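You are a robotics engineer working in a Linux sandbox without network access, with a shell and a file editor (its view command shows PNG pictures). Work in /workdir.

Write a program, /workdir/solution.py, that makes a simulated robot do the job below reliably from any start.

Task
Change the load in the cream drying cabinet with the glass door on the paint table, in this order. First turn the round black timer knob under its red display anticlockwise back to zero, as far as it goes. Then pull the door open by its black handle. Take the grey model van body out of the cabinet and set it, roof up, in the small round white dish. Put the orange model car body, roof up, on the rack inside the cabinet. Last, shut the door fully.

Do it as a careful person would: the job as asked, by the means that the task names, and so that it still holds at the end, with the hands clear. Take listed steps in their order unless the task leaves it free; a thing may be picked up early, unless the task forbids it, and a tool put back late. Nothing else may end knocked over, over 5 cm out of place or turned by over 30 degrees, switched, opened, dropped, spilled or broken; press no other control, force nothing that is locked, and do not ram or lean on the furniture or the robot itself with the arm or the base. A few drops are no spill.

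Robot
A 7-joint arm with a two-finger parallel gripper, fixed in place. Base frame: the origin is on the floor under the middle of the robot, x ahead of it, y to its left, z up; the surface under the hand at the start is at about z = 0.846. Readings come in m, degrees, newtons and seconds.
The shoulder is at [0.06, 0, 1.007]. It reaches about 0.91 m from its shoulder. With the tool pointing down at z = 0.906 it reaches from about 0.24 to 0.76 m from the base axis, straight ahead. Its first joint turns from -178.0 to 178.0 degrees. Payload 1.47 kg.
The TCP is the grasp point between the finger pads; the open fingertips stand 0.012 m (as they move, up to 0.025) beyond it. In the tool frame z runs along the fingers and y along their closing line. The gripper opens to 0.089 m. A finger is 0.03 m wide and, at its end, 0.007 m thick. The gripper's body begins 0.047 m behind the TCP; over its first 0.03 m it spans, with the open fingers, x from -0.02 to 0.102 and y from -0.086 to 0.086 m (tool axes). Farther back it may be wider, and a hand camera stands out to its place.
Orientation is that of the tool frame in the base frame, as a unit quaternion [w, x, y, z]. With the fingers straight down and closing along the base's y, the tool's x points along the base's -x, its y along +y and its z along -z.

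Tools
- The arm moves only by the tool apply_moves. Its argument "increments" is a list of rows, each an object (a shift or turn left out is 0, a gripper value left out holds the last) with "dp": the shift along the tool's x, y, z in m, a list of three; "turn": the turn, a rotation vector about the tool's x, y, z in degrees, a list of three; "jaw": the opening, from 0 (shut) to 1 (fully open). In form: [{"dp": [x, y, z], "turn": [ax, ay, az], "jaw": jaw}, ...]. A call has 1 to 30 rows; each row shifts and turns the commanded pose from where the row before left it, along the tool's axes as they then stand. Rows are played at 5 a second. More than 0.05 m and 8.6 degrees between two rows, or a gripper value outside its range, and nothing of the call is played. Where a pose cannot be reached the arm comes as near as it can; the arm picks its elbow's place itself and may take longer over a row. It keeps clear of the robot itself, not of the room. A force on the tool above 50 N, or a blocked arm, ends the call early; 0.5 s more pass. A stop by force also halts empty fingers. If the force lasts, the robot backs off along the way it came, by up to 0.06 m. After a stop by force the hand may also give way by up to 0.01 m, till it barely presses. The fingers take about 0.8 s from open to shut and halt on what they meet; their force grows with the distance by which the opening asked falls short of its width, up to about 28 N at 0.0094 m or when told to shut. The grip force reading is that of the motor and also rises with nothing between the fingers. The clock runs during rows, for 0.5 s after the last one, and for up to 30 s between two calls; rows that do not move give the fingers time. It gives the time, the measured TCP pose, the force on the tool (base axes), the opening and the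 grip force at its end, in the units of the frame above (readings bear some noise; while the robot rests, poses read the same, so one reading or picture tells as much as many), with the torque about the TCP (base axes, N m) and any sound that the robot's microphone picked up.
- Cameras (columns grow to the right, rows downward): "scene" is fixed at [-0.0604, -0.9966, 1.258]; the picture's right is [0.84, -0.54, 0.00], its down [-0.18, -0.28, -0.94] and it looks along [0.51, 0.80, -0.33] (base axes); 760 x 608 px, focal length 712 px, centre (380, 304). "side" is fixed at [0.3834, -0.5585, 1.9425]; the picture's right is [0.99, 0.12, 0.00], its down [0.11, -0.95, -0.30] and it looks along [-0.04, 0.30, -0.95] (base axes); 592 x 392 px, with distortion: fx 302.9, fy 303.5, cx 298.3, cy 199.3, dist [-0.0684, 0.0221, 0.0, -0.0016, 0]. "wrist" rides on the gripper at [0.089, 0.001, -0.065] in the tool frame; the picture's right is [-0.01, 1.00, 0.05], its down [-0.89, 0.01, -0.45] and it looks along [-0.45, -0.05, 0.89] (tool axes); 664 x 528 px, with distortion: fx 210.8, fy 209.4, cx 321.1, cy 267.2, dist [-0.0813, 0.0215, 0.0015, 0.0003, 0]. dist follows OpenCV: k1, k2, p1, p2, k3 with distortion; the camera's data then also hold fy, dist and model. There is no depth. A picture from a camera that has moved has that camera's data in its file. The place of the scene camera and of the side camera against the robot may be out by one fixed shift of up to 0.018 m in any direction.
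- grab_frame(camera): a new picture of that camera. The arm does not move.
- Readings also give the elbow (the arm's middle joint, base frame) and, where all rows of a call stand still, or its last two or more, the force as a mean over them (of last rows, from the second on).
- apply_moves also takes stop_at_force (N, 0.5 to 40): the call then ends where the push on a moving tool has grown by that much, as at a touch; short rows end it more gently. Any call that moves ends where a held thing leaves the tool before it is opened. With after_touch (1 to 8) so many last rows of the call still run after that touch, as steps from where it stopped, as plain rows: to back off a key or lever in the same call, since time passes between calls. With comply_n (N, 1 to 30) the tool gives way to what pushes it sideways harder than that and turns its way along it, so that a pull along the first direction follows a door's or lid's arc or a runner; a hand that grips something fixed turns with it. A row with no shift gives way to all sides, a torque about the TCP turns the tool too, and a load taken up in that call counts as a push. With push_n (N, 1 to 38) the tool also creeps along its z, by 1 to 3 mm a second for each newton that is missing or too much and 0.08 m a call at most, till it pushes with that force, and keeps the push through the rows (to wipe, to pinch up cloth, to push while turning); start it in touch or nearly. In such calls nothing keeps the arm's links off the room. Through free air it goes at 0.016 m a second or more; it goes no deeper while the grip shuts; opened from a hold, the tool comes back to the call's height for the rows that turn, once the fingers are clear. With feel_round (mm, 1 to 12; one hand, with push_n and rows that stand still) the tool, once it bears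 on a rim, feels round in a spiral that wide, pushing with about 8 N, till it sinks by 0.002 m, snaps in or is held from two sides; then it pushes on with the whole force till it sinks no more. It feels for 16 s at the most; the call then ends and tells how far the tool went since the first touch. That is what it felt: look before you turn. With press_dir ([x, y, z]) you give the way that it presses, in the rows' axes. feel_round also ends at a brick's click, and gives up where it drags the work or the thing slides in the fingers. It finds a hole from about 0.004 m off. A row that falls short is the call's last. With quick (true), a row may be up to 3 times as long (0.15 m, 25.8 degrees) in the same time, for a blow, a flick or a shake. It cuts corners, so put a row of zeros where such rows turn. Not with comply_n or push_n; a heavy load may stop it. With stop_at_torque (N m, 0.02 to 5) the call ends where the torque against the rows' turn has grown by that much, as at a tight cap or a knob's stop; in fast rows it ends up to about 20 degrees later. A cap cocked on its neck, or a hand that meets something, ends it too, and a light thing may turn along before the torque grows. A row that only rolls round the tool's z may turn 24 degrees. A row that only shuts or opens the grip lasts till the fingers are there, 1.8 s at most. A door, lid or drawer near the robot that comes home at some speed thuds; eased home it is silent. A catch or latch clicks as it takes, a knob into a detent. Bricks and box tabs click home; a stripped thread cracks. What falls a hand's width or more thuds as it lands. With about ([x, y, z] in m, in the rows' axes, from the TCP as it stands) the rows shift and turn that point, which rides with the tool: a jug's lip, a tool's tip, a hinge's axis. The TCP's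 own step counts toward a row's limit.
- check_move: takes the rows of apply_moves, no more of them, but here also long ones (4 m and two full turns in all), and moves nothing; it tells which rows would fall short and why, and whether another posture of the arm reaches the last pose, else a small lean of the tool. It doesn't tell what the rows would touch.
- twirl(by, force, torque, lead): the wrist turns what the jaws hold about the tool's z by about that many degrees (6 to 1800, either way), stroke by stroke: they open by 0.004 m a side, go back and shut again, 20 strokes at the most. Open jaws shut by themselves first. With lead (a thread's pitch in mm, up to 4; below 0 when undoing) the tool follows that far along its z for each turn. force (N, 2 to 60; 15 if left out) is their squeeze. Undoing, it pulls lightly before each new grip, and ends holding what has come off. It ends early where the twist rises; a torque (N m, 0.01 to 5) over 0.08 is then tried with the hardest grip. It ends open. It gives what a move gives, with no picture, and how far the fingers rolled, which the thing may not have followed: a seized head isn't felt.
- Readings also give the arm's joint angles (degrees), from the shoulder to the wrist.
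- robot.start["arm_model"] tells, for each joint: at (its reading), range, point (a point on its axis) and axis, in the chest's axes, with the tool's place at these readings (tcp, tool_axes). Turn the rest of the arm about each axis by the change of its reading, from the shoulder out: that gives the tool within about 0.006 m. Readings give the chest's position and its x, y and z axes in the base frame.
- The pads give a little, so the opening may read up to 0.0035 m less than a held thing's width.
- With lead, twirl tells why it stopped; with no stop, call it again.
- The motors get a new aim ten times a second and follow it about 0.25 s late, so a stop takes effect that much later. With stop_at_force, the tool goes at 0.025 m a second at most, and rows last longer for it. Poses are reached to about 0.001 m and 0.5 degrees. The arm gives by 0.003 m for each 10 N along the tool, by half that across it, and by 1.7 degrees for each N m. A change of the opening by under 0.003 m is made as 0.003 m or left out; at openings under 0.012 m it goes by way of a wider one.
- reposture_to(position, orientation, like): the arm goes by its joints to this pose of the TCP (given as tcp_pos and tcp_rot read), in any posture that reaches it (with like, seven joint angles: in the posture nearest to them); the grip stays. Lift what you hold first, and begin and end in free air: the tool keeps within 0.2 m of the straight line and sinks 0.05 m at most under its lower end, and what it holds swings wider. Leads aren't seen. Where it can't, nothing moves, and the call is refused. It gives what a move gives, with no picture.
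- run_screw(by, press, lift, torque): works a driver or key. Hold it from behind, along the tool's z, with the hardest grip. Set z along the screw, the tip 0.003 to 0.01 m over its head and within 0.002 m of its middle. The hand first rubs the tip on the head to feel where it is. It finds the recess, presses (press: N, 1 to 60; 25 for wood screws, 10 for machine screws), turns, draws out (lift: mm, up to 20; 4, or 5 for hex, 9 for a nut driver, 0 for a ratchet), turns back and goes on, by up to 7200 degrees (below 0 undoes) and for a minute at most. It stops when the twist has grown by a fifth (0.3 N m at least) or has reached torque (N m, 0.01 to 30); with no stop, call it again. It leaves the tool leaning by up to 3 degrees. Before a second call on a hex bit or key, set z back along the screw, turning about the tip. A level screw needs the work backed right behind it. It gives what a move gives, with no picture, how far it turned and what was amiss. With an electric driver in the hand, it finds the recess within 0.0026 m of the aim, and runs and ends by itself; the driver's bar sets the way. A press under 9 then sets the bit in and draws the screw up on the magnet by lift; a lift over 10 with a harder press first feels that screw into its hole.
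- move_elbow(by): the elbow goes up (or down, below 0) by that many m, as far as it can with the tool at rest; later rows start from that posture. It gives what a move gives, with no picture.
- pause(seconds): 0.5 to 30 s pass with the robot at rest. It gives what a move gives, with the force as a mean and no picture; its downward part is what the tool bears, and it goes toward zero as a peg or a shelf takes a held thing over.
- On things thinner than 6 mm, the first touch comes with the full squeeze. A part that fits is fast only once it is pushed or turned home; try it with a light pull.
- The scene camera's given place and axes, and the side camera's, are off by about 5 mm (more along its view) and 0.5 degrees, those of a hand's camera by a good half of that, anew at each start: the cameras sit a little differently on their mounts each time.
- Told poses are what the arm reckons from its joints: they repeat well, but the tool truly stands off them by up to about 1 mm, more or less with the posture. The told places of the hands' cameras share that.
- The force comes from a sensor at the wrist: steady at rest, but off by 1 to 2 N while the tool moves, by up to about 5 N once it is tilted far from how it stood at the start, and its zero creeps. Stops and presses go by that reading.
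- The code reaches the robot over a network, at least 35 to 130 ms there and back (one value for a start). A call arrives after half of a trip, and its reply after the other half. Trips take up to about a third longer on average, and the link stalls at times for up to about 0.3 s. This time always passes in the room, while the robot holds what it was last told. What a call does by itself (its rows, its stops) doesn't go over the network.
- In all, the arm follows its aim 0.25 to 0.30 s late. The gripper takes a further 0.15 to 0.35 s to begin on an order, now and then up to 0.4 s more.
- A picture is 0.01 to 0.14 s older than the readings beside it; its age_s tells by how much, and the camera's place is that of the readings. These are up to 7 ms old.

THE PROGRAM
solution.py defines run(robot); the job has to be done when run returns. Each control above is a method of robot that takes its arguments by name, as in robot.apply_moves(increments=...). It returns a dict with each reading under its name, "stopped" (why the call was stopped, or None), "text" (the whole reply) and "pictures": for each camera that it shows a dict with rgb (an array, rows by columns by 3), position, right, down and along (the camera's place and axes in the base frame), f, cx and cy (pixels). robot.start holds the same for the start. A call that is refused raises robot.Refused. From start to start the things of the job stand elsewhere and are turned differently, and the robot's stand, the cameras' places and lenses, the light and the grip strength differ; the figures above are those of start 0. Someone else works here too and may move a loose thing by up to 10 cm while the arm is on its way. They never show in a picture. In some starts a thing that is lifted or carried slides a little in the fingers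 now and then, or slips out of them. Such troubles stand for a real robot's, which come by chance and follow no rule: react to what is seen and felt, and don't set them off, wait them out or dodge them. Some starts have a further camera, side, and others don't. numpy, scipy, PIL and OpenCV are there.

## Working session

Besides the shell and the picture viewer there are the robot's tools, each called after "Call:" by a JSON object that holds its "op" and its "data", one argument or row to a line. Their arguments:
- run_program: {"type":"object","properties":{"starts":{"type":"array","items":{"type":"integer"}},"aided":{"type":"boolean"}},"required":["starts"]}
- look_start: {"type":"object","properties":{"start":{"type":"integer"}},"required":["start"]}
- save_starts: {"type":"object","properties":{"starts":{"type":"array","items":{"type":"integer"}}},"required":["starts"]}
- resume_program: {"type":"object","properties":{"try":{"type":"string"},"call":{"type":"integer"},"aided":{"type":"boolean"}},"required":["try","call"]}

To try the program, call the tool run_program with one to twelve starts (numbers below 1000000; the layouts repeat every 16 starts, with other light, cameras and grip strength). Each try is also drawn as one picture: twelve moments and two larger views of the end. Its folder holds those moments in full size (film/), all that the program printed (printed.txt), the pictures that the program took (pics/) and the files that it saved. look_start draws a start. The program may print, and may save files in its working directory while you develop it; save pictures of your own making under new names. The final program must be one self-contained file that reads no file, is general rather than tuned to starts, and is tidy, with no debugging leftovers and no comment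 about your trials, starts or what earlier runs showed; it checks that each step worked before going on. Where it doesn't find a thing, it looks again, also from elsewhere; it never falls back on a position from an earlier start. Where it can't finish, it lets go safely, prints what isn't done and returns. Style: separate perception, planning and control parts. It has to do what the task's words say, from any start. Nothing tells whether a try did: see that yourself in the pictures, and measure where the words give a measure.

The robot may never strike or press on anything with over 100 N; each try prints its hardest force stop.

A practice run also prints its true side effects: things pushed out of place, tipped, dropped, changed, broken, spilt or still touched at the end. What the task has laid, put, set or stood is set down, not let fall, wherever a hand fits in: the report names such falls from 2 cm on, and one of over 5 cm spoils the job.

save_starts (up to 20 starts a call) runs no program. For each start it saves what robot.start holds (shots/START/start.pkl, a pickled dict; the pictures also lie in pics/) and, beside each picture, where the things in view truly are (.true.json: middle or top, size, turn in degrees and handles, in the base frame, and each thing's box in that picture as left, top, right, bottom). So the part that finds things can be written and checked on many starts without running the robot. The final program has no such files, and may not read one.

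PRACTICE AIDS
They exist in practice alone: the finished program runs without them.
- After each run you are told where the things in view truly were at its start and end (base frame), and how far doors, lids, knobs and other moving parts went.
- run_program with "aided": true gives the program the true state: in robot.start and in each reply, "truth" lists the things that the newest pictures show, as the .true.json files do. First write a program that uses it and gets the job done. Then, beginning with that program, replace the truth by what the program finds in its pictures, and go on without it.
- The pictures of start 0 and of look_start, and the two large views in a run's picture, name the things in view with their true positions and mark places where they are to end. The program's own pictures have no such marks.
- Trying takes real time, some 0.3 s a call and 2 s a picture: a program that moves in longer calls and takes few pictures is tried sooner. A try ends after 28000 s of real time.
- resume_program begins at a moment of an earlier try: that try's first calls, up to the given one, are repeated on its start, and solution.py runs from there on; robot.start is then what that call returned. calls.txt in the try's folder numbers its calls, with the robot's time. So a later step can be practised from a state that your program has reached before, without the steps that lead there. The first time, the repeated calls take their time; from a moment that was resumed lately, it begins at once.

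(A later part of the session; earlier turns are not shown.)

Call:
{"op": "run_program", "data": {
  "starts": [600,601,602,603,604,605,606,607]
}}

```text
start 600: the program ran to its end; ended at 363 s after 173 calls; force stops 0; side effects: none; picture: runs/043_start600/film.png
truly, at the start (base frame, m): drying cabinet timer middle [0.469, 0.4, 0.964], turned to 60.0 degrees (shut 0.0, open 100.0); drying cabinet door middle [0.346, 0.513, 0.969], turned to 0.0 degrees (shut 0.0, open 110.0); primed van body shell middle [0.403, 0.528, 0.932], turned 47.0 degrees; decal dish middle [0.598, 0.169, 0.859], turned -129.0 degrees; wagon body shell middle [0.394, 0.136, 0.854], turned -52.0 degrees; bare race car body shell middle [-0.065, 0.568, 0.851], turned 67.0 degrees; tank relief valve middle [0.139, 0.765, 0.916], slid to -0.0 (shut 0.0, open 0.008); bare coupe body shell middle [-0.137, 0.608, 0.853], turned 57.0 degrees; compressor switch middle [0.074, 0.856, 1.016], turned to -12.0 degrees (shut -12.0, open 12.0); drying cabinet middle [0.459, 0.572, 0.962], turned -43.0 degrees
truly, at the end (base frame, m): drying cabinet timer middle [0.469, 0.4, 0.964], turned to 0.3 degrees (shut 0.0, open 100.0); drying cabinet door middle [0.346, 0.513, 0.969], turned to 0.0 degrees (shut 0.0, open 110.0); primed van body shell middle [0.599, 0.169, 0.862], turned -12.0 degrees; decal dish middle [0.598, 0.17, 0.859], turned -129.0 degrees; wagon body shell middle [0.423, 0.579, 0.928], turned 48.0 degrees; drying cabinet rack top [0.416, 0.585, 0.918], turned -43.0 degrees; drying cabinet middle [0.459, 0.572, 0.962], turned -43.0 degrees; drying cabinet start button middle [0.486, 0.393, 0.894], slid to -0.0 (shut 0.0, open 0.002); paint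 jar middle [0.593, 0.637, 1.291], turned -68.0 degrees; paint jar middle [0.629, 0.601, 1.291], turned -38.0 degrees; paint jar cap middle [0.593, 0.637, 1.314], turned -68.0 degrees; paint jar cap middle [0.629, 0.601, 1.314], turned -38.0 degrees; drying cabinet plug middle [0.667, 0.605, 1.144], turned -43.0 degrees; paint jar middle [0.512, 0.704, 1.291], turned -29.0 degrees; paint jar middle [0.562, 0.682, 1.291], turned -24.0 degrees; paint jar middle [0.671, 0.572, 1.291], turned -25.0 degrees
truly, parts that move: drying cabinet timer turns from 0 (shut) to 100 (open) degrees: 60 at the start, 0.1 to 60 on the way, 0.3 at the end; drying cabinet door turns from 0 (shut) to 110 (open) degrees: 0 at the start, 0 to 91.8 on the way, 0 at the end; tank relief valve slides from 0 (shut) to 8 (open) mm: -0 at the start, -0 to -0 on the way, -0 at the end; compressor switch turns from -12 (shut) to 12 (open) degrees: -12 at the start, -12 to -12 on the way, -12 at the end; drying cabinet start button slides from 0 (shut) to 2 (open) mm: -0 at the start, -0 to -0 on the way, -0 at the end; ultrasonic start button slides from 0 (shut) to 2 (open) mm: -0 at the start, -0 to -0 on the way, -0 at the end; airbrush trigger slides from 0 (shut) to 4 (open) mm: -0 at the start, -0 to -0 on the way, -0 at the end

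start 601: the program ran to its end; ended at 345 s after 176 calls; force stops 0; side effects: none; picture: runs/043_start601/film.png
truly, at the start (base frame, m): drying cabinet timer middle [0.66, -0.132, 0.967], turned to 60.0 degrees (shut 0.0, open 100.0); drying cabinet door middle [0.659, 0.035, 0.972], turned to 0.0 degrees (shut 0.0, open 110.0); primed van body shell middle [0.709, 0.003, 0.935], turned 0.0 degrees; decal dish middle [0.532, -0.373, 0.863], turned 151.0 degrees; wagon body shell middle [0.394, -0.014, 0.857], turned 39.0 degrees
truly, at the end (base frame, m): drying cabinet timer middle [0.66, -0.132, 0.967], turned to 0.0 degrees (shut 0.0, open 100.0); drying cabinet door middle [0.659, 0.034, 0.972], turned to 0.0 degrees (shut 0.0, open 110.0); primed van body shell middle [0.531, -0.374, 0.865], turned 1.0 degrees; decal dish middle [0.532, -0.373, 0.863], turned 151.0 degrees; wagon body shell middle [0.76, 0.022, 0.931], turned 1.0 degrees; drying cabinet rack top [0.758, 0.033, 0.921], turned -90.0 degrees; drying cabinet middle [0.779, -0.007, 0.965], turned -90.0 degrees; drying cabinet start button middle [0.666, -0.149, 0.897], slid to -0.0 (shut 0.0, open 0.002); paint jar middle [0.92, -0.061, 1.294], turned -86.0 degrees; paint jar middle [0.917, -0.008, 1.294], turned -89.0 degrees; paint jar middle [0.924, -0.112, 1.294], turned -50.0 degrees; paint jar cap middle [0.92, -0.061, 1.318], turned -86.0 degrees; drying cabinet plug middle [0.945, -0.137, 1.148], turned -90.0 degrees; paint jar cap middle [0.917, -0.008, 1.318], turned -89.0 degrees; paint jar middle [0.921, -0.164, 1.294], turned -75.0 degrees; paint jar cap middle [0.924, -0.112, 1.318], turned -50.0 degrees
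truly, parts that move: drying cabinet timer turns from 0 (shut) to 100 (open) degrees: 60 at the start, -0 to 60 on the way, 0 at the end; drying cabinet door turns from 0 (shut) to 110 (open) degrees: 0 at the start, 0 to 92 on the way, 0 at the end; drying cabinet start button slides from 0 (shut) to 2 (open) mm: -0 at the start, -0 to -0 on the way, -0 at the end; tank relief valve slides from 0 (shut) to 8 (open) mm: -0 at the start, -0 to -0 on the way, -0 at the end; compressor switch turns from -12 (shut) to 12 (open) degrees: -12 at the start, -12 to -12 on the way, -12 at the end; ultrasonic start button slides from 0 (shut) to 2 (open) mm: -0 at the start, -0 to -0 on the way, -0 at the end; compressor fan turns from 0 (shut) to 360 (open) degrees: 0 at the start, 0 to 0 on the way, 0 at the end

start 602: the program ran to its end; ended at 572 s after 285 calls; force stops 0; side effects: none; picture: runs/043_start602/film.png
truly, at the start (base frame, m): drying cabinet timer middle [0.644, -0.094, 0.962], turned to 60.0 degrees (shut 0.0, open 100.0); drying cabinet door middle [0.627, 0.072, 0.967], turned to 0.0 degrees (shut 0.0, open 110.0); primed van body shell middle [0.679, 0.045, 0.93], turned 6.0 degrees; decal dish middle [0.515, -0.393, 0.857], turned -9.0 degrees; wagon body shell middle [0.425, 0.007, 0.851], turned 132.0 degrees; drying cabinet rack top [0.726, 0.08, 0.916], turned -84.0 degrees; bare race car body shell middle [0.354, 0.385, 0.849], turned 26.0 degrees; bare coupe body shell middle [0.327, 0.463, 0.851], turned 16.0 degrees; tank relief valve middle [0.638, 0.398, 0.914], slid to -0.0 (shut 0.0, open 0.008)
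truly, at the end (base frame, m): drying cabinet timer middle [0.644, -0.094, 0.962], turned to 0.1 degrees (shut 0.0, open 100.0); drying cabinet door middle [0.627, 0.072, 0.967], turned to 0.0 degrees (shut 0.0, open 110.0); primed van body shell middle [0.516, -0.393, 0.86], turned -33.0 degrees; decal dish middle [0.515, -0.393, 0.857], turned -9.0 degrees; wagon body shell middle [0.727, 0.07, 0.925], turned -174.0 degrees; drying cabinet rack top [0.726, 0.08, 0.916], turned -84.0 degrees; drying cabinet middle [0.75, 0.042, 0.959], turned -84.0 degrees; drying cabinet start button middle [0.652, -0.11, 0.892], slid to -0.0 (shut 0.0, open 0.002); paint jar middle [0.885, 0.054, 1.289], turned -92.0 degrees; paint jar middle [0.902, -0.049, 1.289], turned -96.0 degrees; paint jar middle [0.903, 0.005, 1.289], turned -68.0 degrees; paint jar cap middle [0.885, 0.054, 1.312], turned -92.0 degrees; paint jar middle [0.903, -0.101, 1.289], turned -92.0 degrees; drying cabinet plug middle [0.928, -0.071, 1.142], turned -84.0 degrees; paint jar cap middle [0.902, -0.049, 1.312], turned -96.0 degrees; paint jar cap middle [0.903, 0.005, 1.312], turned -68.0 degrees
truly, parts that move: drying cabinet timer turns from 0 (shut) to 100 (open) degrees: 60 at the start, 0.1 to 60 on the way, 0.1 at the end; drying cabinet door turns from 0 (shut) to 110 (open) degrees: 0 at the start, 0 to 92.2 on the way, 0 at the end; tank relief valve slides from 0 (shut) to 8 (open) mm: -0 at the start, -0 to -0 on the way, -0 at the end; drying cabinet start button slides from 0 (shut) to 2 (open) mm: -0 at the start, -0 to -0 on the way, -0 at the end; compressor switch turns from -12 (shut) to 12 (open) degrees: -12 at the start, -12 to -12 on the way, -12 at the end; ultrasonic start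 button slides from 0 (shut) to 2 (open) mm: -0 at the start, -0 to -0 on the way, -0 at the end; airbrush trigger slides from 0 (shut) to 4 (open) mm: -0 at the start, -0 to -0 on the way, -0 at the end; compressor fan turns from 0 (shut) to 360 (open) degrees: 0 at the start, 0 to 0 on the way, 0 at the end
The car has slipped out of the fingers; looking for it.

start 603: the program ran to its end; ended at 581 s after 299 calls; force stops 0; side effects: none; picture: runs/043_start603/film.png
truly, at the start (base frame, m): drying cabinet timer middle [0.569, 0.347, 0.966], turned to 60.0 degrees (shut 0.0, open 100.0); drying cabinet door middle [0.458, 0.472, 0.971], turned to 0.0 degrees (shut 0.0, open 110.0); primed van body shell middle [0.517, 0.481, 0.933], turned 41.0 degrees; decal dish middle [0.574, 0.131, 0.861], turned -30.0 degrees; wagon body shell middle [0.338, 0.314, 0.855], turned 137.0 degrees; drying cabinet rack top [0.534, 0.536, 0.92], turned -49.0 degrees; drying cabinet start button middle [0.585, 0.338, 0.896], slid to -0.0 (shut 0.0, open 0.002)
truly, at the end (base frame, m): drying cabinet timer middle [0.569, 0.347, 0.966], turned to 0.3 degrees (shut 0.0, open 100.0); drying cabinet door middle [0.458, 0.472, 0.971], turned to 0.0 degrees (shut 0.0, open 110.0); primed van body shell middle [0.575, 0.129, 0.863], turned 42.0 degrees; decal dish middle [0.574, 0.131, 0.861], turned -30.0 degrees; wagon body shell middle [0.541, 0.529, 0.929], turned -140.0 degrees; drying cabinet rack top [0.534, 0.536, 0.92], turned -49.0 degrees; drying cabinet middle [0.576, 0.519, 0.963], turned -49.0 degrees; drying cabinet start button middle [0.585, 0.338, 0.896], slid to -0.0 (shut 0.0, open 0.002); paint jar middle [0.717, 0.573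, 1.293], turned -46.0 degrees; paint jar middle [0.68, 0.61, 1.293], turned -48.0 degrees; paint jar cap middle [0.717, 0.573, 1.316], turned -46.0 degrees; paint jar middle [0.783, 0.493, 1.293], turned -57.0 degrees; paint jar middle [0.758, 0.537, 1.293], turned -47.0 degrees; paint jar cap middle [0.68, 0.61, 1.316], turned -48.0 degrees; drying cabinet plug middle [0.786, 0.532, 1.146], turned -49.0 degrees; paint jar cap middle [0.783, 0.493, 1.316], turned -57.0 degrees
truly, parts that move: drying cabinet timer turns from 0 (shut) to 100 (open) degrees: 60 at the start, 0.3 to 60 on the way, 0.3 at the end; drying cabinet door turns from 0 (shut) to 110 (open) degrees: 0 at the start, 0 to 91.4 on the way, 0 at the end; drying cabinet start button slides from 0 (shut) to 2 (open) mm: -0 at the start, -0 to -0 on the way, -0 at the end; tank relief valve slides from 0 (shut) to 8 (open) mm: -0 at the start, -0 to -0 on the way, -0 at the end; ultrasonic start button slides from 0 (shut) to 2 (open) mm: -0 at the start, -0 to -0 on the way, -0 at the end; airbrush trigger slides from 0 (shut) to 4 (open) mm: -0 at the start, -0 to -0 on the way, -0 at the end; compressor switch turns from -12 (shut) to 12 (open) degrees: -12 at the start, -12 to -12 on the way, -12 at the end
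The car has slipped out of the fingers; looking for it.
The car has slipped out of the fingers; looking for it.
The car has slipped out of the fingers; looking for it.

start 604: the program ran to its end; ended at 343 s after 170 calls; force stops 0; side effects: none; picture: runs/043_start604/film.png
truly, at the start (base frame, m): drying cabinet timer middle [0.631, -0.153, 0.973], turned to 60.0 degrees (shut 0.0, open 100.0); drying cabinet door middle [0.615, 0.017, 0.978], turned to 12.5 degrees (shut 0.0, open 110.0); primed van body shell middle [0.69, -0.023, 0.941], turned -4.0 degrees; decal dish middle [0.528, -0.359, 0.869], turned -146.0 degrees; wagon body shell middle [0.332, -0.207, 0.863], turned -172.0 degrees; drying cabinet start button middle [0.636, -0.171, 0.903], slid to -0.0 (shut 0.0, open 0.002)
truly, at the end (base frame, m): drying cabinet timer middle [0.631, -0.153, 0.973], turned to 0.0 degrees (shut 0.0, open 100.0); drying cabinet door middle [0.643, 0.013, 0.978], turned to 0.0 degrees (shut 0.0, open 110.0); primed van body shell middle [0.528, -0.36, 0.871], turned -4.0 degrees; decal dish middle [0.528, -0.359, 0.869], turned -146.0 degrees; wagon body shell middle [0.741, -0.007, 0.937], turned 175.0 degrees; drying cabinet rack top [0.742, 0.003, 0.927], turned -94.0 degrees; drying cabinet middle [0.759, -0.038, 0.971], turned -94.0 degrees; drying cabinet start button middle [0.636, -0.171, 0.903], slid to -0.0 (shut 0.0, open 0.002); paint jar middle [0.883, -0.154, 1.3], turned -47.0 degrees; paint jar middle [0.897, -0.05, 1.3], turned -93.0 degrees; paint jar cap middle [0.883, -0.154, 1.324], turned -47.0 degrees; paint jar middle [0.899, -0.103, 1.3], turned -107.0 degrees; paint jar middle [0.885, -0.205,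 1.3], turned -102.0 degrees; drying cabinet plug middle [0.915, -0.18, 1.154], turned -94.0 degrees; paint jar cap middle [0.897, -0.05, 1.324], turned -93.0 degrees; paint jar cap middle [0.899, -0.103, 1.324], turned -107.0 degrees
truly, parts that move: drying cabinet timer turns from 0 (shut) to 100 (open) degrees: 60 at the start, -0 to 60 on the way, 0 at the end; drying cabinet door turns from 0 (shut) to 110 (open) degrees: 12.5 at the start, -0 to 92.3 on the way, 0 at the end; drying cabinet start button slides from 0 (shut) to 2 (open) mm: -0 at the start, -0 to -0 on the way, -0 at the end; ultrasonic start button slides from 0 (shut) to 2 (open) mm: -0 at the start, -0 to -0 on the way, -0 at the end; tank relief valve slides from 0 (shut) to 8 (open) mm: -0 at the start, -0 to -0 on the way, -0 at the end; compressor switch turns from -12 (shut) to 12 (open) degrees: -12 at the start, -12 to -12 on the way, -12 at the end

start 605: the program ran to its end; ended at 402 s after 195 calls; force stops 0; side effects: none; picture: runs/043_start605/film.png
truly, at the start (base frame, m): drying cabinet timer middle [0.283, -0.604, 0.963], turned to 60.0 degrees (shut 0.0, open 100.0); drying cabinet door middle [0.399, -0.479, 0.968], turned to 11.8 degrees (shut 0.0, open 110.0); primed van body shell middle [0.42, -0.56, 0.931], turned -52.0 degrees; decal dish middle [0.021, -0.554, 0.858], turned -108.0 degrees; wagon body shell middle [0.068, -0.414, 0.852], turned 37.0 degrees; drying cabinet rack top [0.474, -0.581, 0.917], turned -142.0 degrees
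truly, at the end (base frame, m): drying cabinet timer middle [0.283, -0.604, 0.963], turned to 0.0 degrees (shut 0.0, open 100.0); drying cabinet door middle [0.414, -0.501, 0.968], turned to 0.0 degrees (shut 0.0, open 110.0); primed van body shell middle [0.021, -0.554, 0.861], turned -72.0 degrees; decal dish middle [0.021, -0.554, 0.858], turned -108.0 degrees; wagon body shell middle [0.466, -0.587, 0.926], turned 128.0 degrees; drying cabinet rack top [0.474, -0.581, 0.917], turned -142.0 degrees; drying cabinet start button middle [0.274, -0.62, 0.893], slid to -0.0 (shut 0.0, open 0.002); drying cabinet middle [0.455, -0.621, 0.96], turned -142.0 degrees; drying cabinet cord middle [0.446, -0.815, 0.963]; ultrasonic bath middle [0.159, -0.827, 0.915], turned -142.0 degrees; ultrasonic start button middle [0.062, -0.791, 0.888], slid to -0.0 (shut 0.0, open 0.002); drying cabinet plug middle [0.455, -0.832, 1.143], turned -142.0 degrees; tank relief valve middle [0.695, -0.336, 0.915], slid to -0.0 (shut 0.0, open 0.008)
truly, parts that move: drying cabinet timer turns from 0 (shut) to 100 (open) degrees: 60 at the start, 0 to 60 on the way, 0 at the end; drying cabinet door turns from 0 (shut) to 110 (open) degrees: 11.8 at the start, -0 to 92.2 on the way, 0 at the end; drying cabinet start button slides from 0 (shut) to 2 (open) mm: -0 at the start, -0 to -0 on the way, -0 at the end; tank relief valve slides from 0 (shut) to 8 (open) mm: -0 at the start, -0 to -0 on the way, -0 at the end; ultrasonic start button slides from 0 (shut) to 2 (open) mm: -0 at the start, -0 to -0 on the way, -0 at the end; airbrush trigger slides from 0 (shut) to 4 (open) mm: -0 at the start, -0 to -0 on the way, -0 at the end; compressor switch turns from -12 (shut) to 12 (open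) degrees: -12 at the start, -12 to -12 on the way, -12 at the end; compressor fan turns from 0 (shut) to 360 (open) degrees: 0 at the start, 0 to 0 on the way, 0 at the end
The van has slipped out of the fingers; looking for it.

start 606: the program ran to its end; ended at 399 s after 201 calls; force stops 0; side effects: none; picture: runs/043_start606/film.png
truly, at the start (base frame, m): drying cabinet timer middle [0.587, 0.324, 0.98], turned to 60.0 degrees (shut 0.0, open 100.0); drying cabinet door middle [0.452, 0.429, 0.985], turned to 12.2 degrees (shut 0.0, open 110.0); primed van body shell middle [0.531, 0.457, 0.948], turned 43.0 degrees; decal dish middle [0.569, 0.016, 0.875], turned 14.0 degrees; wagon body shell middle [0.315, 0.207, 0.869], turned 170.0 degrees; drying cabinet start button middle [0.603, 0.316, 0.91], slid to -0.0 (shut 0.0, open 0.002)
truly, at the end (base frame, m): drying cabinet timer middle [0.587, 0.324, 0.98], turned to 0.0 degrees (shut 0.0, open 100.0); drying cabinet door middle [0.472, 0.446, 0.985], turned to 0.0 degrees (shut 0.0, open 110.0); primed van body shell middle [0.57, 0.016, 0.878], turned 43.0 degrees; decal dish middle [0.569, 0.016, 0.875], turned 14.0 degrees; wagon body shell middle [0.553, 0.506, 0.943], turned 43.0 degrees; drying cabinet rack top [0.547, 0.513, 0.934], turned -47.0 degrees; drying cabinet middle [0.589, 0.497, 0.977], turned -47.0 degrees; drying cabinet start button middle [0.603, 0.316, 0.91], slid to -0.0 (shut 0.0, open 0.002); paint jar middle [0.758, 0.513, 1.307], turned -71.0 degrees; paint jar cap middle [0.758, 0.513, 1.33], turned -71.0 degrees; paint jar middle [0.693, 0.593, 1.307], turned -35.0 degrees; paint jar middle [0.733, 0.558, 1.307], turned -25.0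 degrees; paint jar middle [0.651, 0.624, 1.307], turned -71.0 degrees; drying cabinet plug middle [0.799, 0.515, 1.16], turned -47.0 degrees; paint jar cap middle [0.693, 0.593, 1.33], turned -35.0 degrees; paint jar middle [0.8, 0.481, 1.307], turned -23.0 degrees
truly, parts that move: drying cabinet timer turns from 0 (shut) to 100 (open) degrees: 60 at the start, 0 to 60.1 on the way, 0 at the end; drying cabinet door turns from 0 (shut) to 110 (open) degrees: 12.2 at the start, -0 to 92.3 on the way, 0 at the end; drying cabinet start button slides from 0 (shut) to 2 (open) mm: -0 at the start, -0 to -0 on the way, -0 at the end; tank relief valve slides from 0 (shut) to 8 (open) mm: -0 at the start, -0 to -0 on the way, -0 at the end; ultrasonic start button slides from 0 (shut) to 2 (open) mm: -0 at the start, -0 to -0 on the way, -0 at the end; airbrush trigger slides from 0 (shut) to 4 (open) mm: -0 at the start, -0 to -0 on the way, -0 at the end; compressor switch turns from -12 (shut) to 12 (open) degrees: -12 at the start, -12 to -12 on the way, -12 at the end; compressor fan turns from 0 (shut) to 360 (open) degrees: 0 at the start, 0 to 0 on the way, 0 at the end
The car has slipped out of the fingers; looking for it.

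start 607: the program ran to its end; ended at 364 s after 176 calls; force stops 0; side effects: none; picture: runs/043_start607/film.png
truly, at the start (base frame, m): drying cabinet timer middle [0.545, 0.372, 0.974], turned to 60.0 degrees (shut 0.0, open 100.0); drying cabinet door middle [0.397, 0.463, 0.979], turned to 16.2 degrees (shut 0.0, open 110.0); primed van body shell middle [0.482, 0.501, 0.942], turned 46.0 degrees; decal dish middle [0.482, 0.265, 0.869], turned 72.0 degrees; wagon body shell middle [0.344, 0.142, 0.863], turned 176.0 degrees; drying cabinet rack top [0.495, 0.558, 0.928], turned -44.0 degrees; bare race car body shell middle [0.014, 0.547, 0.861], turned 66.0 degrees; bare coupe body shell middle [-0.067, 0.597, 0.863], turned 71.0 degrees; tank relief valve middle [0.221, 0.741, 0.926], slid to -0.0 (shut 0.0, open 0.008); airbrush trigger middle [-0.111, 0.723, 0.954], slid to -0.0 (shut 0.0, open 0.004); compressor switch middle [0.157, 0.834, 1.025], turned to -12.0 degrees (shut -12.0, open 12.0)
truly, at the end (base frame, m): drying cabinet timer middle [0.545, 0.372, 0.974], turned to 0.3 degrees (shut 0.0, open 100.0); drying cabinet door middle [0.424, 0.487, 0.979], turned to 0.0 degrees (shut 0.0, open 110.0); primed van body shell middle [0.482, 0.264, 0.872], turned 65.0 degrees; decal dish middle [0.482, 0.265, 0.869], turned 72.0 degrees; wagon body shell middle [0.501, 0.55, 0.937], turned 47.0 degrees; drying cabinet rack top [0.495, 0.558, 0.928], turned -44.0 degrees; drying cabinet middle [0.538, 0.544, 0.971], turned -44.0 degrees; drying cabinet start button middle [0.562, 0.365, 0.904], slid to -0.0 (shut 0.0, open 0.002); paint jar middle [0.671, 0.607, 1.301], turned -56.0 degrees; paint jar middle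 [0.632, 0.641, 1.301], turned -53.0 degrees; paint jar cap middle [0.671, 0.607, 1.324], turned -56.0 degrees; paint jar middle [0.714, 0.577, 1.301], turned -9.0 degrees; paint jar cap middle [0.632, 0.641, 1.324], turned -53.0 degrees; drying cabinet plug middle [0.746, 0.574, 1.154], turned -44.0 degrees; paint jar middle [0.749, 0.538, 1.301], turned -70.0 degrees; paint jar cap middle [0.714, 0.577, 1.324], turned -9.0 degrees
truly, parts that move: drying cabinet timer turns from 0 (shut) to 100 (open) degrees: 60 at the start, 0 to 60.1 on the way, 0.3 at the end; drying cabinet door turns from 0 (shut) to 110 (open) degrees: 16.2 at the start, -0 to 92.2 on the way, 0 at the end; tank relief valve slides from 0 (shut) to 8 (open) mm: -0 at the start, -0 to -0 on the way, -0 at the end; airbrush trigger slides from 0 (shut) to 4 (open) mm: -0 at the start, -0 to -0 on the way, -0 at the end; compressor switch turns from -12 (shut) to 12 (open) degrees: -12 at the start, -12 to -12 on the way, -12 at the end; drying cabinet start button slides from 0 (shut) to 2 (open) mm: -0 at the start, -0 to -0 on the way, -0 at the end; ultrasonic start button slides from 0 (shut) to 2 (open) mm: -0 at the start, -0 to -0 on the way, -0 at the end
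```

```bash
cd /workdir && cmp solution.py dev/solution_final_043.py && echo same && ls runs | tail -10 && cat dev/endcrops.py
```

```text
same
041_start510
042_start412
043_start600
043_start601
043_start602
043_start603
043_start604
043_start605
043_start606
043_start607
import json,glob,sys,numpy as np,cv2
from PIL import Image
END={400:((0.555,-0.585,0.864),(0.694,-0.143,0.93)),401:((0.539,-0.302,0.873),(0.742,0.129,0.939)),
402:((0.065,-0.512,0.877),(0.574,-0.469,0.942)),403:((0.627,-0.173,0.858),(0.625,0.376,0.924)),
404:((0.431,-0.388,0.872),(0.744,-0.027,0.938)),405:((0.086,-0.637,0.863),(0.569,-0.535,0.928)),
406:((0.227,-0.564,0.862),(0.571,-0.5,0.928)),407:((0.509,-0.39,0.873),(0.764,-0.039,0.939)),
408:((0.599,0.169,0.862),(0.424,0.578,0.928)),409:((0.532,-0.375,0.865),(0.758,0.023,0.931)),
410:((0.515,-0.394,0.86),(0.727,0.07,0.925)),411:((0.575,0.131,0.863),(0.541,0.529,0.929)),
412:((0.528,-0.36,0.871),(0.742,-0.006,0.937)),413:((0.02,-0.555,0.861),(0.461,-0.579,0.926)),
414:((0.57,0.015,0.878),(0.554,0.505,0.943)),415:((0.482,0.264,0.872),(0.503,0.551,0.937))}
def crop(d,p,maxd,skip=0):
    fs=sorted(glob.glob(d+'/pics/*_wrist.json'),key=lambda f:int(f.split('/')[-1].split('_')[0]))
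    for f in fs[::-1][2+skip:]:
        c=json.load(open(f)); R=np.c_[c['right'],c['down'],c['along']]; q=(np.array(p)-c['position'])@R
        if q[2]<0.05 or np.linalg.norm(q)>maxd or np.hypot(*q[:2])/q[2]>0.9: continue
        K=np.array([[c['f'],0,c['cx']],[0,c.get('fy',c['f']),c['cy']],[0,0,1.]])
        u=cv2.projectPoints(q[None],np.zeros(3),np.zeros(3),K,np.array(c.get('dist',[0]*5),float))[0].ravel()
        r=c['f']*0.07/q[2]
        return np.array(Image.open(f[:-4]+'png').convert('RGB').crop((u[0]-r,u[1]-r,u[0]+r,u[1]+r)).resize((200,200),Image.BICUBIC))
    return np.zeros((200,200,3),np.uint8)
if __name__=='__main__':
    t=[]
    for s,(v,c) in END.items():
        d=sorted(glob.glob(f'runs/*_start{s}'))[-1]
        a=np.hstack([crop(d,v,0.42),crop(d,c,0.36,2)]); cv2.putText(a,str(s),(3,18),0,0.6,(255,0,0),2); t.append(a)
    Image.fromarray(np.vstack([np.hstack(t[i:i+4]) for i in range(0,len(t),4)])).save('view/ends.png')
```

Call:
{"op": "run_program", "data": {
  "starts": [608,609,610,611,612,613,614,615]
}}

```text
start 608: the program ran to its end; ended at 426 s after 193 calls; force stops 0; side effects: none; picture: runs/044_start608/film.png
truly, at the start (base frame, m): drying cabinet timer middle [0.619, -0.307, 0.966], turned to 60.0 degrees (shut 0.0, open 100.0); drying cabinet door middle [0.602, -0.14, 0.971], turned to 0.0 degrees (shut 0.0, open 110.0); primed van body shell middle [0.654, -0.167, 0.934], turned 6.0 degrees; decal dish middle [0.555, -0.585, 0.862], turned 96.0 degrees; wagon body shell middle [0.356, -0.593, 0.856], turned 28.0 degrees; drying cabinet rack top [0.701, -0.132, 0.92], turned -84.0 degrees
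truly, at the end (base frame, m): drying cabinet timer middle [0.619, -0.307, 0.966], turned to 0.0 degrees (shut 0.0, open 100.0); drying cabinet door middle [0.602, -0.14, 0.971], turned to 0.0 degrees (shut 0.0, open 110.0); primed van body shell middle [0.556, -0.586, 0.864], turned -35.0 degrees; decal dish middle [0.555, -0.585, 0.862], turned 96.0 degrees; wagon body shell middle [0.701, -0.142, 0.93], turned 7.0 degrees; drying cabinet rack top [0.701, -0.132, 0.92], turned -84.0 degrees; drying cabinet middle [0.725, -0.17, 0.964], turned -84.0 degrees; drying cabinet start button middle [0.627, -0.323, 0.896], slid to -0.0 (shut 0.0, open 0.002); paint jar middle [0.871, -0.21, 1.293], turned -81.0 degrees; paint jar middle [0.855, -0.106, 1.293], turned -83.0 degrees; paint jar middle [0.871, -0.157, 1.293], turned -38.0 degrees; paint jar middle [0.878, -0.261, 1.293], turned -66.0 degrees; paint jar cap middle [0.871, -0.21, 1.316], turned -81.0 degrees; paint jar middle [0.872, -0.314, 1.293], turned -79.0 degrees; drying cabinet plug middle [0.903, -0.283, 1.147], turned -84.0 degrees; paint jar cap middle [0.855, -0.106, 1.316], turned -83.0 degrees
truly, parts that move: drying cabinet timer turns from 0 (shut) to 100 (open) degrees: 60 at the start, 0 to 60.1 on the way, 0 at the end; drying cabinet door turns from 0 (shut) to 110 (open) degrees: 0 at the start, 0 to 92.3 on the way, 0 at the end; drying cabinet start button slides from 0 (shut) to 2 (open) mm: -0 at the start, -0 to -0 on the way, -0 at the end; tank relief valve slides from 0 (shut) to 8 (open) mm: -0 at the start, -0 to -0 on the way, -0 at the end; ultrasonic start button slides from 0 (shut) to 2 (open) mm: -0 at the start, -0 to -0 on the way, -0 at the end; compressor switch turns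 from -12 (shut) to 12 (open) degrees: -12 at the start, -12 to -12 on the way, -12 at the end; compressor fan turns from 0 (shut) to 360 (open) degrees: 0 at the start, 0 to 0 on the way, 0 at the end

start 609: the program ran to its end; ended at 503 s after 230 calls; force stops 0; side effects: none; picture: runs/044_start609/film.png
truly, at the start (base frame, m): drying cabinet timer middle [0.655, -0.033, 0.975], turned to 60.0 degrees (shut 0.0, open 100.0); drying cabinet door middle [0.618, 0.133, 0.98], turned to 11.3 degrees (shut 0.0, open 110.0); primed van body shell middle [0.695, 0.105, 0.943], turned 4.0 degrees; decal dish middle [0.54, -0.302, 0.871], turned 177.0 degrees; wagon body shell middle [0.398, -0.045, 0.865], turned 155.0 degrees; drying cabinet rack top [0.742, 0.138, 0.929], turned -86.0 degrees; measuring jug middle [0.506, -0.488, 0.928], turned -59.0 degrees; drying cabinet start button middle [0.663, -0.05, 0.905], slid to -0.0 (shut 0.0, open 0.002)
truly, at the end (base frame, m): drying cabinet timer middle [0.655, -0.033, 0.975], turned to 0.0 degrees (shut 0.0, open 100.0); drying cabinet door middle [0.643, 0.133, 0.98], turned to 0.0 degrees (shut 0.0, open 110.0); primed van body shell middle [0.539, -0.303, 0.873], turned -36.0 degrees; decal dish middle [0.54, -0.302, 0.871], turned 177.0 degrees; wagon body shell middle [0.742, 0.129, 0.939], turned -176.0 degrees; drying cabinet rack top [0.742, 0.138, 0.929], turned -86.0 degrees; drying cabinet middle [0.765, 0.1, 0.973], turned -86.0 degrees; drying cabinet start button middle [0.663, -0.05, 0.905], slid to -0.0 (shut 0.0, open 0.002); paint jar middle [0.906, 0.003, 1.302], turned -67.0 degrees; paint jar cap middle [0.906, 0.003, 1.326], turned -67.0 degrees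; paint jar middle [0.908, 0.108, 1.302], turned -74.0 degrees; paint jar middle [0.914, -0.047, 1.302], turned -94.0 degrees; drying cabinet plug middle [0.94, -0.018, 1.156], turned -86.0 degrees; paint jar middle [0.921, 0.058, 1.302], turned -70.0 degrees; paint jar cap middle [0.908, 0.108, 1.326], turned -74.0 degrees; paint jar cap middle [0.914, -0.047, 1.326], turned -94.0 degrees
truly, parts that move: drying cabinet timer turns from 0 (shut) to 100 (open) degrees: 60 at the start, -0 to 60 on the way, 0 at the end; drying cabinet door turns from 0 (shut) to 110 (open) degrees: 11.3 at the start, -0 to 92.2 on the way, 0 at the end; drying cabinet start button slides from 0 (shut) to 2 (open) mm: -0 at the start, -0 to -0 on the way, -0 at the end; ultrasonic start button slides from 0 (shut) to 2 (open) mm: -0 at the start, -0 to -0 on the way, -0 at the end; tank relief valve slides from 0 (shut) to 8 (open) mm: -0 at the start, -0 to -0 on the way, -0 at the end; compressor switch turns from -12 (shut) to 12 (open) degrees: -12 at the start, -12 to -12 on the way, -12 at the end; airbrush trigger slides from 0 (shut) to 4 (open) mm: -0 at the start, -0 to -0 on the way, -0 at the end; compressor fan turns from 0 (shut) to 360 (open) degrees: 0 at the start, 0 to 0 on the way, 0 at the end
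The car has slipped out of the fingers; looking for it.
The car has slipped out of the fingers; looking for it.

start 610: the program ran to its end; ended at 384 s after 181 calls; force stops 0; side effects: none; picture: runs/044_start610/film.png
truly, at the start (base frame, m): drying cabinet timer middle [0.394, -0.51, 0.979], turned to 60.0 degrees (shut 0.0, open 100.0); drying cabinet door middle [0.485, -0.357, 0.984], turned to 19.3 degrees (shut 0.0, open 110.0); primed van body shell middle [0.524, -0.448, 0.947], turned -45.0 degrees; decal dish middle [0.063, -0.511, 0.874], turned -43.0 degrees; wagon body shell middle [0.337, -0.337, 0.868], turned 109.0 degrees; drying cabinet rack top [0.581, -0.462, 0.933], turned -135.0 degrees; bare race car body shell middle [0.579, 0.019, 0.866], turned -25.0 degrees; bare coupe body shell middle [0.621, 0.09, 0.868], turned -35.0 degrees
truly, at the end (base frame, m): drying cabinet timer middle [0.394, -0.51, 0.979], turned to 0.0 degrees (shut 0.0, open 100.0); drying cabinet door middle [0.511, -0.39, 0.984], turned to 0.0 degrees (shut 0.0, open 110.0); primed van body shell middle [0.064, -0.511, 0.877], turned -25.0 degrees; decal dish middle [0.063, -0.511, 0.874], turned -43.0 degrees; wagon body shell middle [0.56, -0.456, 0.942], turned 134.0 degrees; drying cabinet rack top [0.581, -0.462, 0.933], turned -135.0 degrees; drying cabinet start button middle [0.387, -0.526, 0.909], slid to -0.0 (shut 0.0, open 0.002); drying cabinet middle [0.567, -0.505, 0.976], turned -135.0 degrees; drying cabinet cord middle [0.583, -0.698, 0.979]; ultrasonic bath middle [0.299, -0.746, 0.931], turned -135.0 degrees; ultrasonic start button middle [0.198, -0.724, 0.904], slid to -0.0 (shut 0.0, open 0.002);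 drying cabinet plug middle [0.593, -0.714, 1.159], turned -135.0 degrees; tank relief valve middle [0.769, -0.191, 0.931], slid to -0.0 (shut 0.0, open 0.008)
truly, parts that move: drying cabinet timer turns from 0 (shut) to 100 (open) degrees: 60 at the start, -0 to 60 on the way, 0 at the end; drying cabinet door turns from 0 (shut) to 110 (open) degrees: 19.3 at the start, 0 to 92.1 on the way, 0 at the end; drying cabinet start button slides from 0 (shut) to 2 (open) mm: -0 at the start, -0 to -0 on the way, -0 at the end; tank relief valve slides from 0 (shut) to 8 (open) mm: -0 at the start, -0 to -0 on the way, -0 at the end; ultrasonic start button slides from 0 (shut) to 2 (open) mm: -0 at the start, -0 to -0 on the way, -0 at the end; airbrush trigger slides from 0 (shut) to 4 (open) mm: -0 at the start, -0 to -0 on the way, -0 at the end; compressor switch turns from -12 (shut) to 12 (open) degrees: -12 at the start, -12 to -12 on the way, -12 at the end; compressor fan turns from 0 (shut) to 360 (open) degrees: 0 at the start, 0 to 0 on the way, 0 at the end

start 611: the program ran to its end; ended at 372 s after 165 calls; force stops 0; side effects: none; picture: runs/044_start611/film.png
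truly, at the start (base frame, m): drying cabinet timer middle [0.655, 0.195, 0.961], turned to 60.0 degrees (shut 0.0, open 100.0); drying cabinet door middle [0.521, 0.301, 0.966], turned to 12.4 degrees (shut 0.0, open 110.0); primed van body shell middle [0.601, 0.328, 0.928], turned 42.0 degrees; decal dish middle [0.626, -0.171, 0.856], turned -142.0 degrees; wagon body shell middle [0.392, 0.138, 0.85], turned 122.0 degrees; drying cabinet rack top [0.618, 0.384, 0.915], turned -48.0 degrees; bare race car body shell middle [0.138, 0.409, 0.848], turned 62.0 degrees; airbrush trigger middle [0.026, 0.594, 0.941], slid to -0.0 (shut 0.0, open 0.004); bare coupe body shell middle [0.07, 0.456, 0.849], turned 52.0 degrees; compressor switch middle [0.302, 0.684, 1.012], turned to -12.0 degrees (shut -12.0, open 12.0); tank relief valve middle [0.359, 0.587, 0.913], slid to -0.0 (shut 0.0, open 0.008); airbrush middle [0.025, 0.595, 0.885], turned -138.0 degrees
truly, at the end (base frame, m): drying cabinet timer middle [0.655, 0.195, 0.961], turned to 0.2 degrees (shut 0.0, open 100.0); drying cabinet door middle [0.543, 0.319, 0.966], turned to 0.0 degrees (shut 0.0, open 110.0); primed van body shell middle [0.627, -0.173, 0.858], turned 3.0 degrees; decal dish middle [0.626, -0.171, 0.856], turned -142.0 degrees; wagon body shell middle [0.625, 0.376, 0.924], turned 42.0 degrees; drying cabinet rack top [0.618, 0.384, 0.915], turned -48.0 degrees; drying cabinet middle [0.66, 0.367, 0.958], turned -48.0 degrees; drying cabinet start button middle [0.671, 0.187, 0.891], slid to -0.0 (shut 0.0, open 0.002); paint jar middle [0.793, 0.418, 1.288], turned -64.0 degrees; paint jar cap middle [0.793, 0.418, 1.311], turned -64.0 degrees; paint jar middle [0.868, 0.343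, 1.288], turned -56.0 degrees; drying cabinet plug middle [0.87, 0.382, 1.141], turned -48.0 degrees; paint jar middle [0.843, 0.389, 1.288], turned -37.0 degrees; paint jar middle [0.774, 0.466, 1.288], turned -44.0 degrees; paint jar cap middle [0.868, 0.343, 1.311], turned -56.0 degrees; paint jar cap middle [0.843, 0.389, 1.311], turned -37.0 degrees
truly, parts that move: drying cabinet timer turns from 0 (shut) to 100 (open) degrees: 60 at the start, 0 to 60.1 on the way, 0.2 at the end; drying cabinet door turns from 0 (shut) to 110 (open) degrees: 12.4 at the start, -0 to 92.5 on the way, 0 at the end; airbrush trigger slides from 0 (shut) to 4 (open) mm: -0 at the start, -0 to -0 on the way, -0 at the end; compressor switch turns from -12 (shut) to 12 (open) degrees: -12 at the start, -12 to -12 on the way, -12 at the end; tank relief valve slides from 0 (shut) to 8 (open) mm: -0 at the start, -0 to -0 on the way, -0 at the end; drying cabinet start button slides from 0 (shut) to 2 (open) mm: -0 at the start, -0 to -0 on the way, -0 at the end; ultrasonic start button slides from 0 (shut) to 2 (open) mm: -0 at the start, -0 to -0 on the way, -0 at the end

start 612: the program ran to its end; ended at 366 s after 166 calls; force stops 0; side effects: none; picture: runs/044_start612/film.png
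truly, at the start (base frame, m): drying cabinet timer middle [0.628, -0.17, 0.974], turned to 60.0 degrees (shut 0.0, open 100.0); drying cabinet door middle [0.646, -0.004, 0.979], turned to 0.0 degrees (shut 0.0, open 110.0); primed van body shell middle [0.692, -0.041, 0.942], turned -7.0 degrees; decal dish middle [0.432, -0.387, 0.87], turned -111.0 degrees; wagon body shell middle [0.361, -0.07, 0.864], turned -172.0 degrees; drying cabinet start button middle [0.633, -0.187, 0.904], slid to -0.0 (shut 0.0, open 0.002); drying cabinet middle [0.761, -0.059, 0.972], turned -97.0 degrees; ultrasonic start button middle [0.606, -0.459, 0.899], slid to -0.0 (shut 0.0, open 0.002); ultrasonic bath middle [0.7, -0.415, 0.927], turned -97.0 degrees
truly, at the end (base frame, m): drying cabinet timer middle [0.628, -0.17, 0.974], turned to 0.0 degrees (shut 0.0, open 100.0); drying cabinet door middle [0.646, -0.004, 0.979], turned to 0.0 degrees (shut 0.0, open 110.0); primed van body shell middle [0.432, -0.387, 0.872], turned -26.0 degrees; decal dish middle [0.432, -0.387, 0.87], turned -111.0 degrees; wagon body shell middle [0.744, -0.028, 0.938], turned -7.0 degrees; drying cabinet middle [0.761, -0.059, 0.972], turned -97.0 degrees; drying cabinet start button middle [0.633, -0.187, 0.904], slid to -0.0 (shut 0.0, open 0.002); paint jar middle [0.888, -0.127, 1.301], turned -106.0 degrees; paint jar cap middle [0.888, -0.127, 1.325], turned -106.0 degrees; paint jar middle [0.893, -0.179, 1.301], turned -107.0 degrees; drying cabinet plug middle [0.911, -0.207, 1.155], turned -97.0 degrees; paint jar middle [0.905, -0.077, 1.301], turned -82.0 degrees; paint jar middle [0.913, -0.023, 1.301], turned -44.0 degrees; paint jar middle [0.907, 0.027, 1.301], turned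 -122.0 degrees; drying cabinet cord middle [0.892, -0.202, 0.974]; paint jar middle [0.918, 0.08, 1.301], turned -81.0 degrees
truly, parts that move: drying cabinet timer turns from 0 (shut) to 100 (open) degrees: 60 at the start, -0 to 60 on the way, 0 at the end; drying cabinet door turns from 0 (shut) to 110 (open) degrees: 0 at the start, 0 to 91.8 on the way, 0 at the end; drying cabinet start button slides from 0 (shut) to 2 (open) mm: -0 at the start, -0 to -0 on the way, -0 at the end; ultrasonic start button slides from 0 (shut) to 2 (open) mm: -0 at the start, -0 to -0 on the way, -0 at the end; tank relief valve slides from 0 (shut) to 8 (open) mm: -0 at the start, -0 to -0 on the way, -0 at the end; compressor switch turns from -12 (shut) to 12 (open) degrees: -12 at the start, -12 to -12 on the way, -12 at the end; airbrush trigger slides from 0 (shut) to 4 (open) mm: -0 at the start, -0 to -0 on the way, -0 at the end; compressor fan turns from 0 (shut) to 360 (open) degrees: 0 at the start, 0 to 0 on the way, 0 at the end

start 613: the program ran to its end; ended at 364 s after 179 calls; force stops 0; side effects: none; picture: runs/044_start613/film.png
truly, at the start (base frame, m): drying cabinet timer middle [0.393, -0.57, 0.965], turned to 60.0 degrees (shut 0.0, open 100.0); drying cabinet door middle [0.501, -0.438, 0.97], turned to 11.9 degrees (shut 0.0, open 110.0); primed van body shell middle [0.526, -0.517, 0.933], turned -48.0 degrees; decal dish middle [0.087, -0.637, 0.86], turned -7.0 degrees; wagon body shell middle [0.231, -0.361, 0.854], turned 117.0 degrees; drying cabinet rack top [0.582, -0.535, 0.919], turned -138.0 degrees; bare race car body shell middle [0.611, -0.055, 0.852], turned -28.0 degrees
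truly, at the end (base frame, m): drying cabinet timer middle [0.393, -0.57, 0.965], turned to 0.1 degrees (shut 0.0, open 100.0); drying cabinet door middle [0.517, -0.459, 0.97], turned to 0.0 degrees (shut 0.0, open 110.0); primed van body shell middle [0.087, -0.638, 0.863], turned -48.0 degrees; decal dish middle [0.087, -0.637, 0.86], turned -7.0 degrees; wagon body shell middle [0.562, -0.527, 0.928], turned -48.0 degrees; drying cabinet rack top [0.582, -0.535, 0.919], turned -138.0 degrees; drying cabinet middle [0.565, -0.576, 0.962], turned -138.0 degrees; drying cabinet start button middle [0.384, -0.586, 0.895], slid to -0.0 (shut 0.0, open 0.002); paint jar middle [0.617, -0.715, 1.292], turned -150.0 degrees; paint jar middle [0.581, -0.752, 1.292], turned -129.0 degrees; paint jar middle [0.536, -0.78, 1.292], turned -168.0 degrees; paint jar middle [0.658, -0.683, 1.292], turned -120.0 degrees; paint jar cap middle [0.617, -0.715, 1.315], turned -150.0 degrees; drying cabinet plug middle [0.578, -0.787, 1.145], turned -138.0 degrees; paint jar middle [0.691, -0.642, 1.292], turned -147.0 degrees; paint jar cap middle [0.581, -0.752, 1.315], turned -129.0 degrees
truly, parts that move: drying cabinet timer turns from 0 (shut) to 100 (open) degrees: 60 at the start, 0.1 to 60.1 on the way, 0.1 at the end; drying cabinet door turns from 0 (shut) to 110 (open) degrees: 11.9 at the start, -0 to 92.2 on the way, 0 at the end; drying cabinet start button slides from 0 (shut) to 2 (open) mm: -0 at the start, -0 to -0 on the way, -0 at the end; tank relief valve slides from 0 (shut) to 8 (open) mm: -0 at the start, -0 to -0 on the way, -0 at the end; compressor switch turns from -12 (shut) to 12 (open) degrees: -12 at the start, -12 to -12 on the way, -12 at the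 end; ultrasonic start button slides from 0 (shut) to 2 (open) mm: -0 at the start, -0 to -0 on the way, -0 at the end; airbrush trigger slides from 0 (shut) to 4 (open) mm: -0 at the start, -0 to -0 on the way, -0 at the end

start 614: the program ran to its end; ended at 369 s after 177 calls; force stops 0; side effects: none; picture: runs/044_start614/film.png
truly, at the start (base frame, m): drying cabinet timer middle [0.395, -0.547, 0.965], turned to 60.0 degrees (shut 0.0, open 100.0); drying cabinet door middle [0.49, -0.405, 0.97], turned to 11.5 degrees (shut 0.0, open 110.0); primed van body shell middle [0.523, -0.481, 0.932], turned -43.0 degrees; decal dish middle [0.227, -0.564, 0.86], turned -35.0 degrees; wagon body shell middle [0.103, -0.451, 0.854], turned 5.0 degrees; drying cabinet rack top [0.58, -0.493, 0.919], turned -133.0 degrees; drying cabinet middle [0.567, -0.536, 0.962], turned -133.0 degrees; bare race car body shell middle [0.563, -0.013, 0.852], turned -23.0 degrees; drying cabinet start button middle [0.388, -0.563, 0.895], slid to -0.0 (shut 0.0, open 0.002); tank relief valve middle [0.759, -0.217, 0.917], slid to -0.0 (shut 0.0, open 0.008)
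truly, at the end (base frame, m): drying cabinet timer middle [0.395, -0.547, 0.965], turned to 0.2 degrees (shut 0.0, open 100.0); drying cabinet door middle [0.508, -0.424, 0.97], turned to 0.0 degrees (shut 0.0, open 110.0); primed van body shell middle [0.225, -0.565, 0.862], turned -83.0 degrees; decal dish middle [0.227, -0.564, 0.86], turned -35.0 degrees; wagon body shell middle [0.573, -0.501, 0.928], turned 137.0 degrees; drying cabinet rack top [0.58, -0.493, 0.919], turned -133.0 degrees; drying cabinet middle [0.567, -0.536, 0.962], turned -133.0 degrees; drying cabinet start button middle [0.388, -0.563, 0.895], slid to -0.0 (shut 0.0, open 0.002); paint jar middle [0.592, -0.704, 1.292], turned -158.0 degrees; paint jar middle [0.63, -0.667, 1.292], turned -128.0 degrees; paint jar cap middle [0.592, -0.704, 1.315], turned -158.0 degrees; paint jar cap middle [0.63, -0.667, 1.315], turned -128.0 degrees; paint jar middle [0.557, -0.744, 1.292], turned -145.0 degrees; paint jar middle [0.67, -0.636, 1.292], turned -85.0 degrees; drying cabinet plug middle [0.6, -0.745, 1.145], turned -133.0 degrees; paint jar cap middle [0.557, -0.744, 1.315], turned -145.0 degrees
truly, parts that move: drying cabinet timer turns from 0 (shut) to 100 (open) degrees: 60 at the start, 0 to 60.1 on the way, 0.2 at the end; drying cabinet door turns from 0 (shut) to 110 (open) degrees: 11.5 at the start, -0 to 92.1 on the way, 0 at the end; drying cabinet start button slides from 0 (shut) to 2 (open) mm: -0 at the start, -0 to -0 on the way, -0 at the end; tank relief valve slides from 0 (shut) to 8 (open) mm: -0 at the start, -0 to -0 on the way, -0 at the end; compressor switch turns from -12 (shut) to 12 (open) degrees: -12 at the start, -12 to -12 on the way, -12 at the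 end; ultrasonic start button slides from 0 (shut) to 2 (open) mm: -0 at the start, -0 to -0 on the way, -0 at the end; airbrush trigger slides from 0 (shut) to 4 (open) mm: -0 at the start, -0 to -0 on the way, -0 at the end; compressor fan turns from 0 (shut) to 360 (open) degrees: 0 at the start, 0 to 0 on the way, 0 at the end

start 615: the program ran to its end; ended at 322 s after 154 calls; force stops 0; side effects: none; picture: runs/044_start615/film.png
truly, at the start (base frame, m): drying cabinet timer middle [0.66, -0.19, 0.976], turned to 60.0 degrees (shut 0.0, open 100.0); drying cabinet door middle [0.664, -0.023, 0.981], turned to 0.0 degrees (shut 0.0, open 110.0); primed van body shell middle [0.713, -0.057, 0.943], turned -2.0 degrees; decal dish middle [0.507, -0.389, 0.871], turned -34.0 degrees; wagon body shell middle [0.485, -0.138, 0.865], turned 82.0 degrees; drying cabinet rack top [0.764, -0.028, 0.93], turned -92.0 degrees; drying cabinet start button middle [0.665, -0.207, 0.906], slid to -0.0 (shut 0.0, open 0.002); drying cabinet middle [0.783, -0.069, 0.973], turned -92.0 degrees
truly, at the end (base frame, m): drying cabinet timer middle [0.66, -0.19, 0.976], turned to 0.1 degrees (shut 0.0, open 100.0); drying cabinet door middle [0.664, -0.023, 0.981], turned to 0.0 degrees (shut 0.0, open 110.0); primed van body shell middle [0.508, -0.389, 0.873], turned -41.0 degrees; decal dish middle [0.507, -0.389, 0.871], turned -34.0 degrees; wagon body shell middle [0.751, -0.073, 0.939], turned -8.0 degrees; drying cabinet middle [0.783, -0.069, 0.973], turned -92.0 degrees; drying cabinet start button middle [0.665, -0.207, 0.906], slid to -0.0 (shut 0.0, open 0.002); paint jar middle [0.913, -0.124, 1.303], turned -95.0 degrees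; paint jar middle [0.912, -0.178, 1.303], turned -113.0 degrees; paint jar cap middle [0.913, -0.124, 1.326], turned -95.0 degrees; paint jar cap middle [0.912, -0.178, 1.326], turned -113.0 degrees; paint jar middle [0.925, -0.074, 1.303], turned -95.0 degrees; paint jar middle [0.913, -0.23, 1.303], turned -96.0 degrees; drying cabinet plug middle [0.944, -0.204, 1.156], turned -92.0 degrees; paint jar cap middle [0.925, -0.074, 1.326], turned -95.0 degrees; paint jar cap middle [0.913, -0.23, 1.326], turned -96.0 degrees
truly, parts that move: drying cabinet timer turns from 0 (shut) to 100 (open) degrees: 60 at the start, 0.1 to 60 on the way, 0.1 at the end; drying cabinet door turns from 0 (shut) to 110 (open) degrees: 0 at the start, 0 to 92.2 on the way, 0 at the end; drying cabinet start button slides from 0 (shut) to 2 (open) mm: -0 at the start, -0 to -0 on the way, -0 at the end; tank relief valve slides from 0 (shut) to 8 (open) mm: -0 at the start, -0 to -0 on the way, -0 at the end; ultrasonic start button slides from 0 (shut) to 2 (open) mm: -0 at the start, -0 to -0 on the way, -0 at the end; airbrush trigger slides from 0 (shut) to 4 (open) mm: -0 at the start, -0 to -0 on the way, -0 at the end; compressor switch turns from -12 (shut) to 12 (open) degrees: -12 at the start, -12 to -12 on the way, -12 at the end
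```

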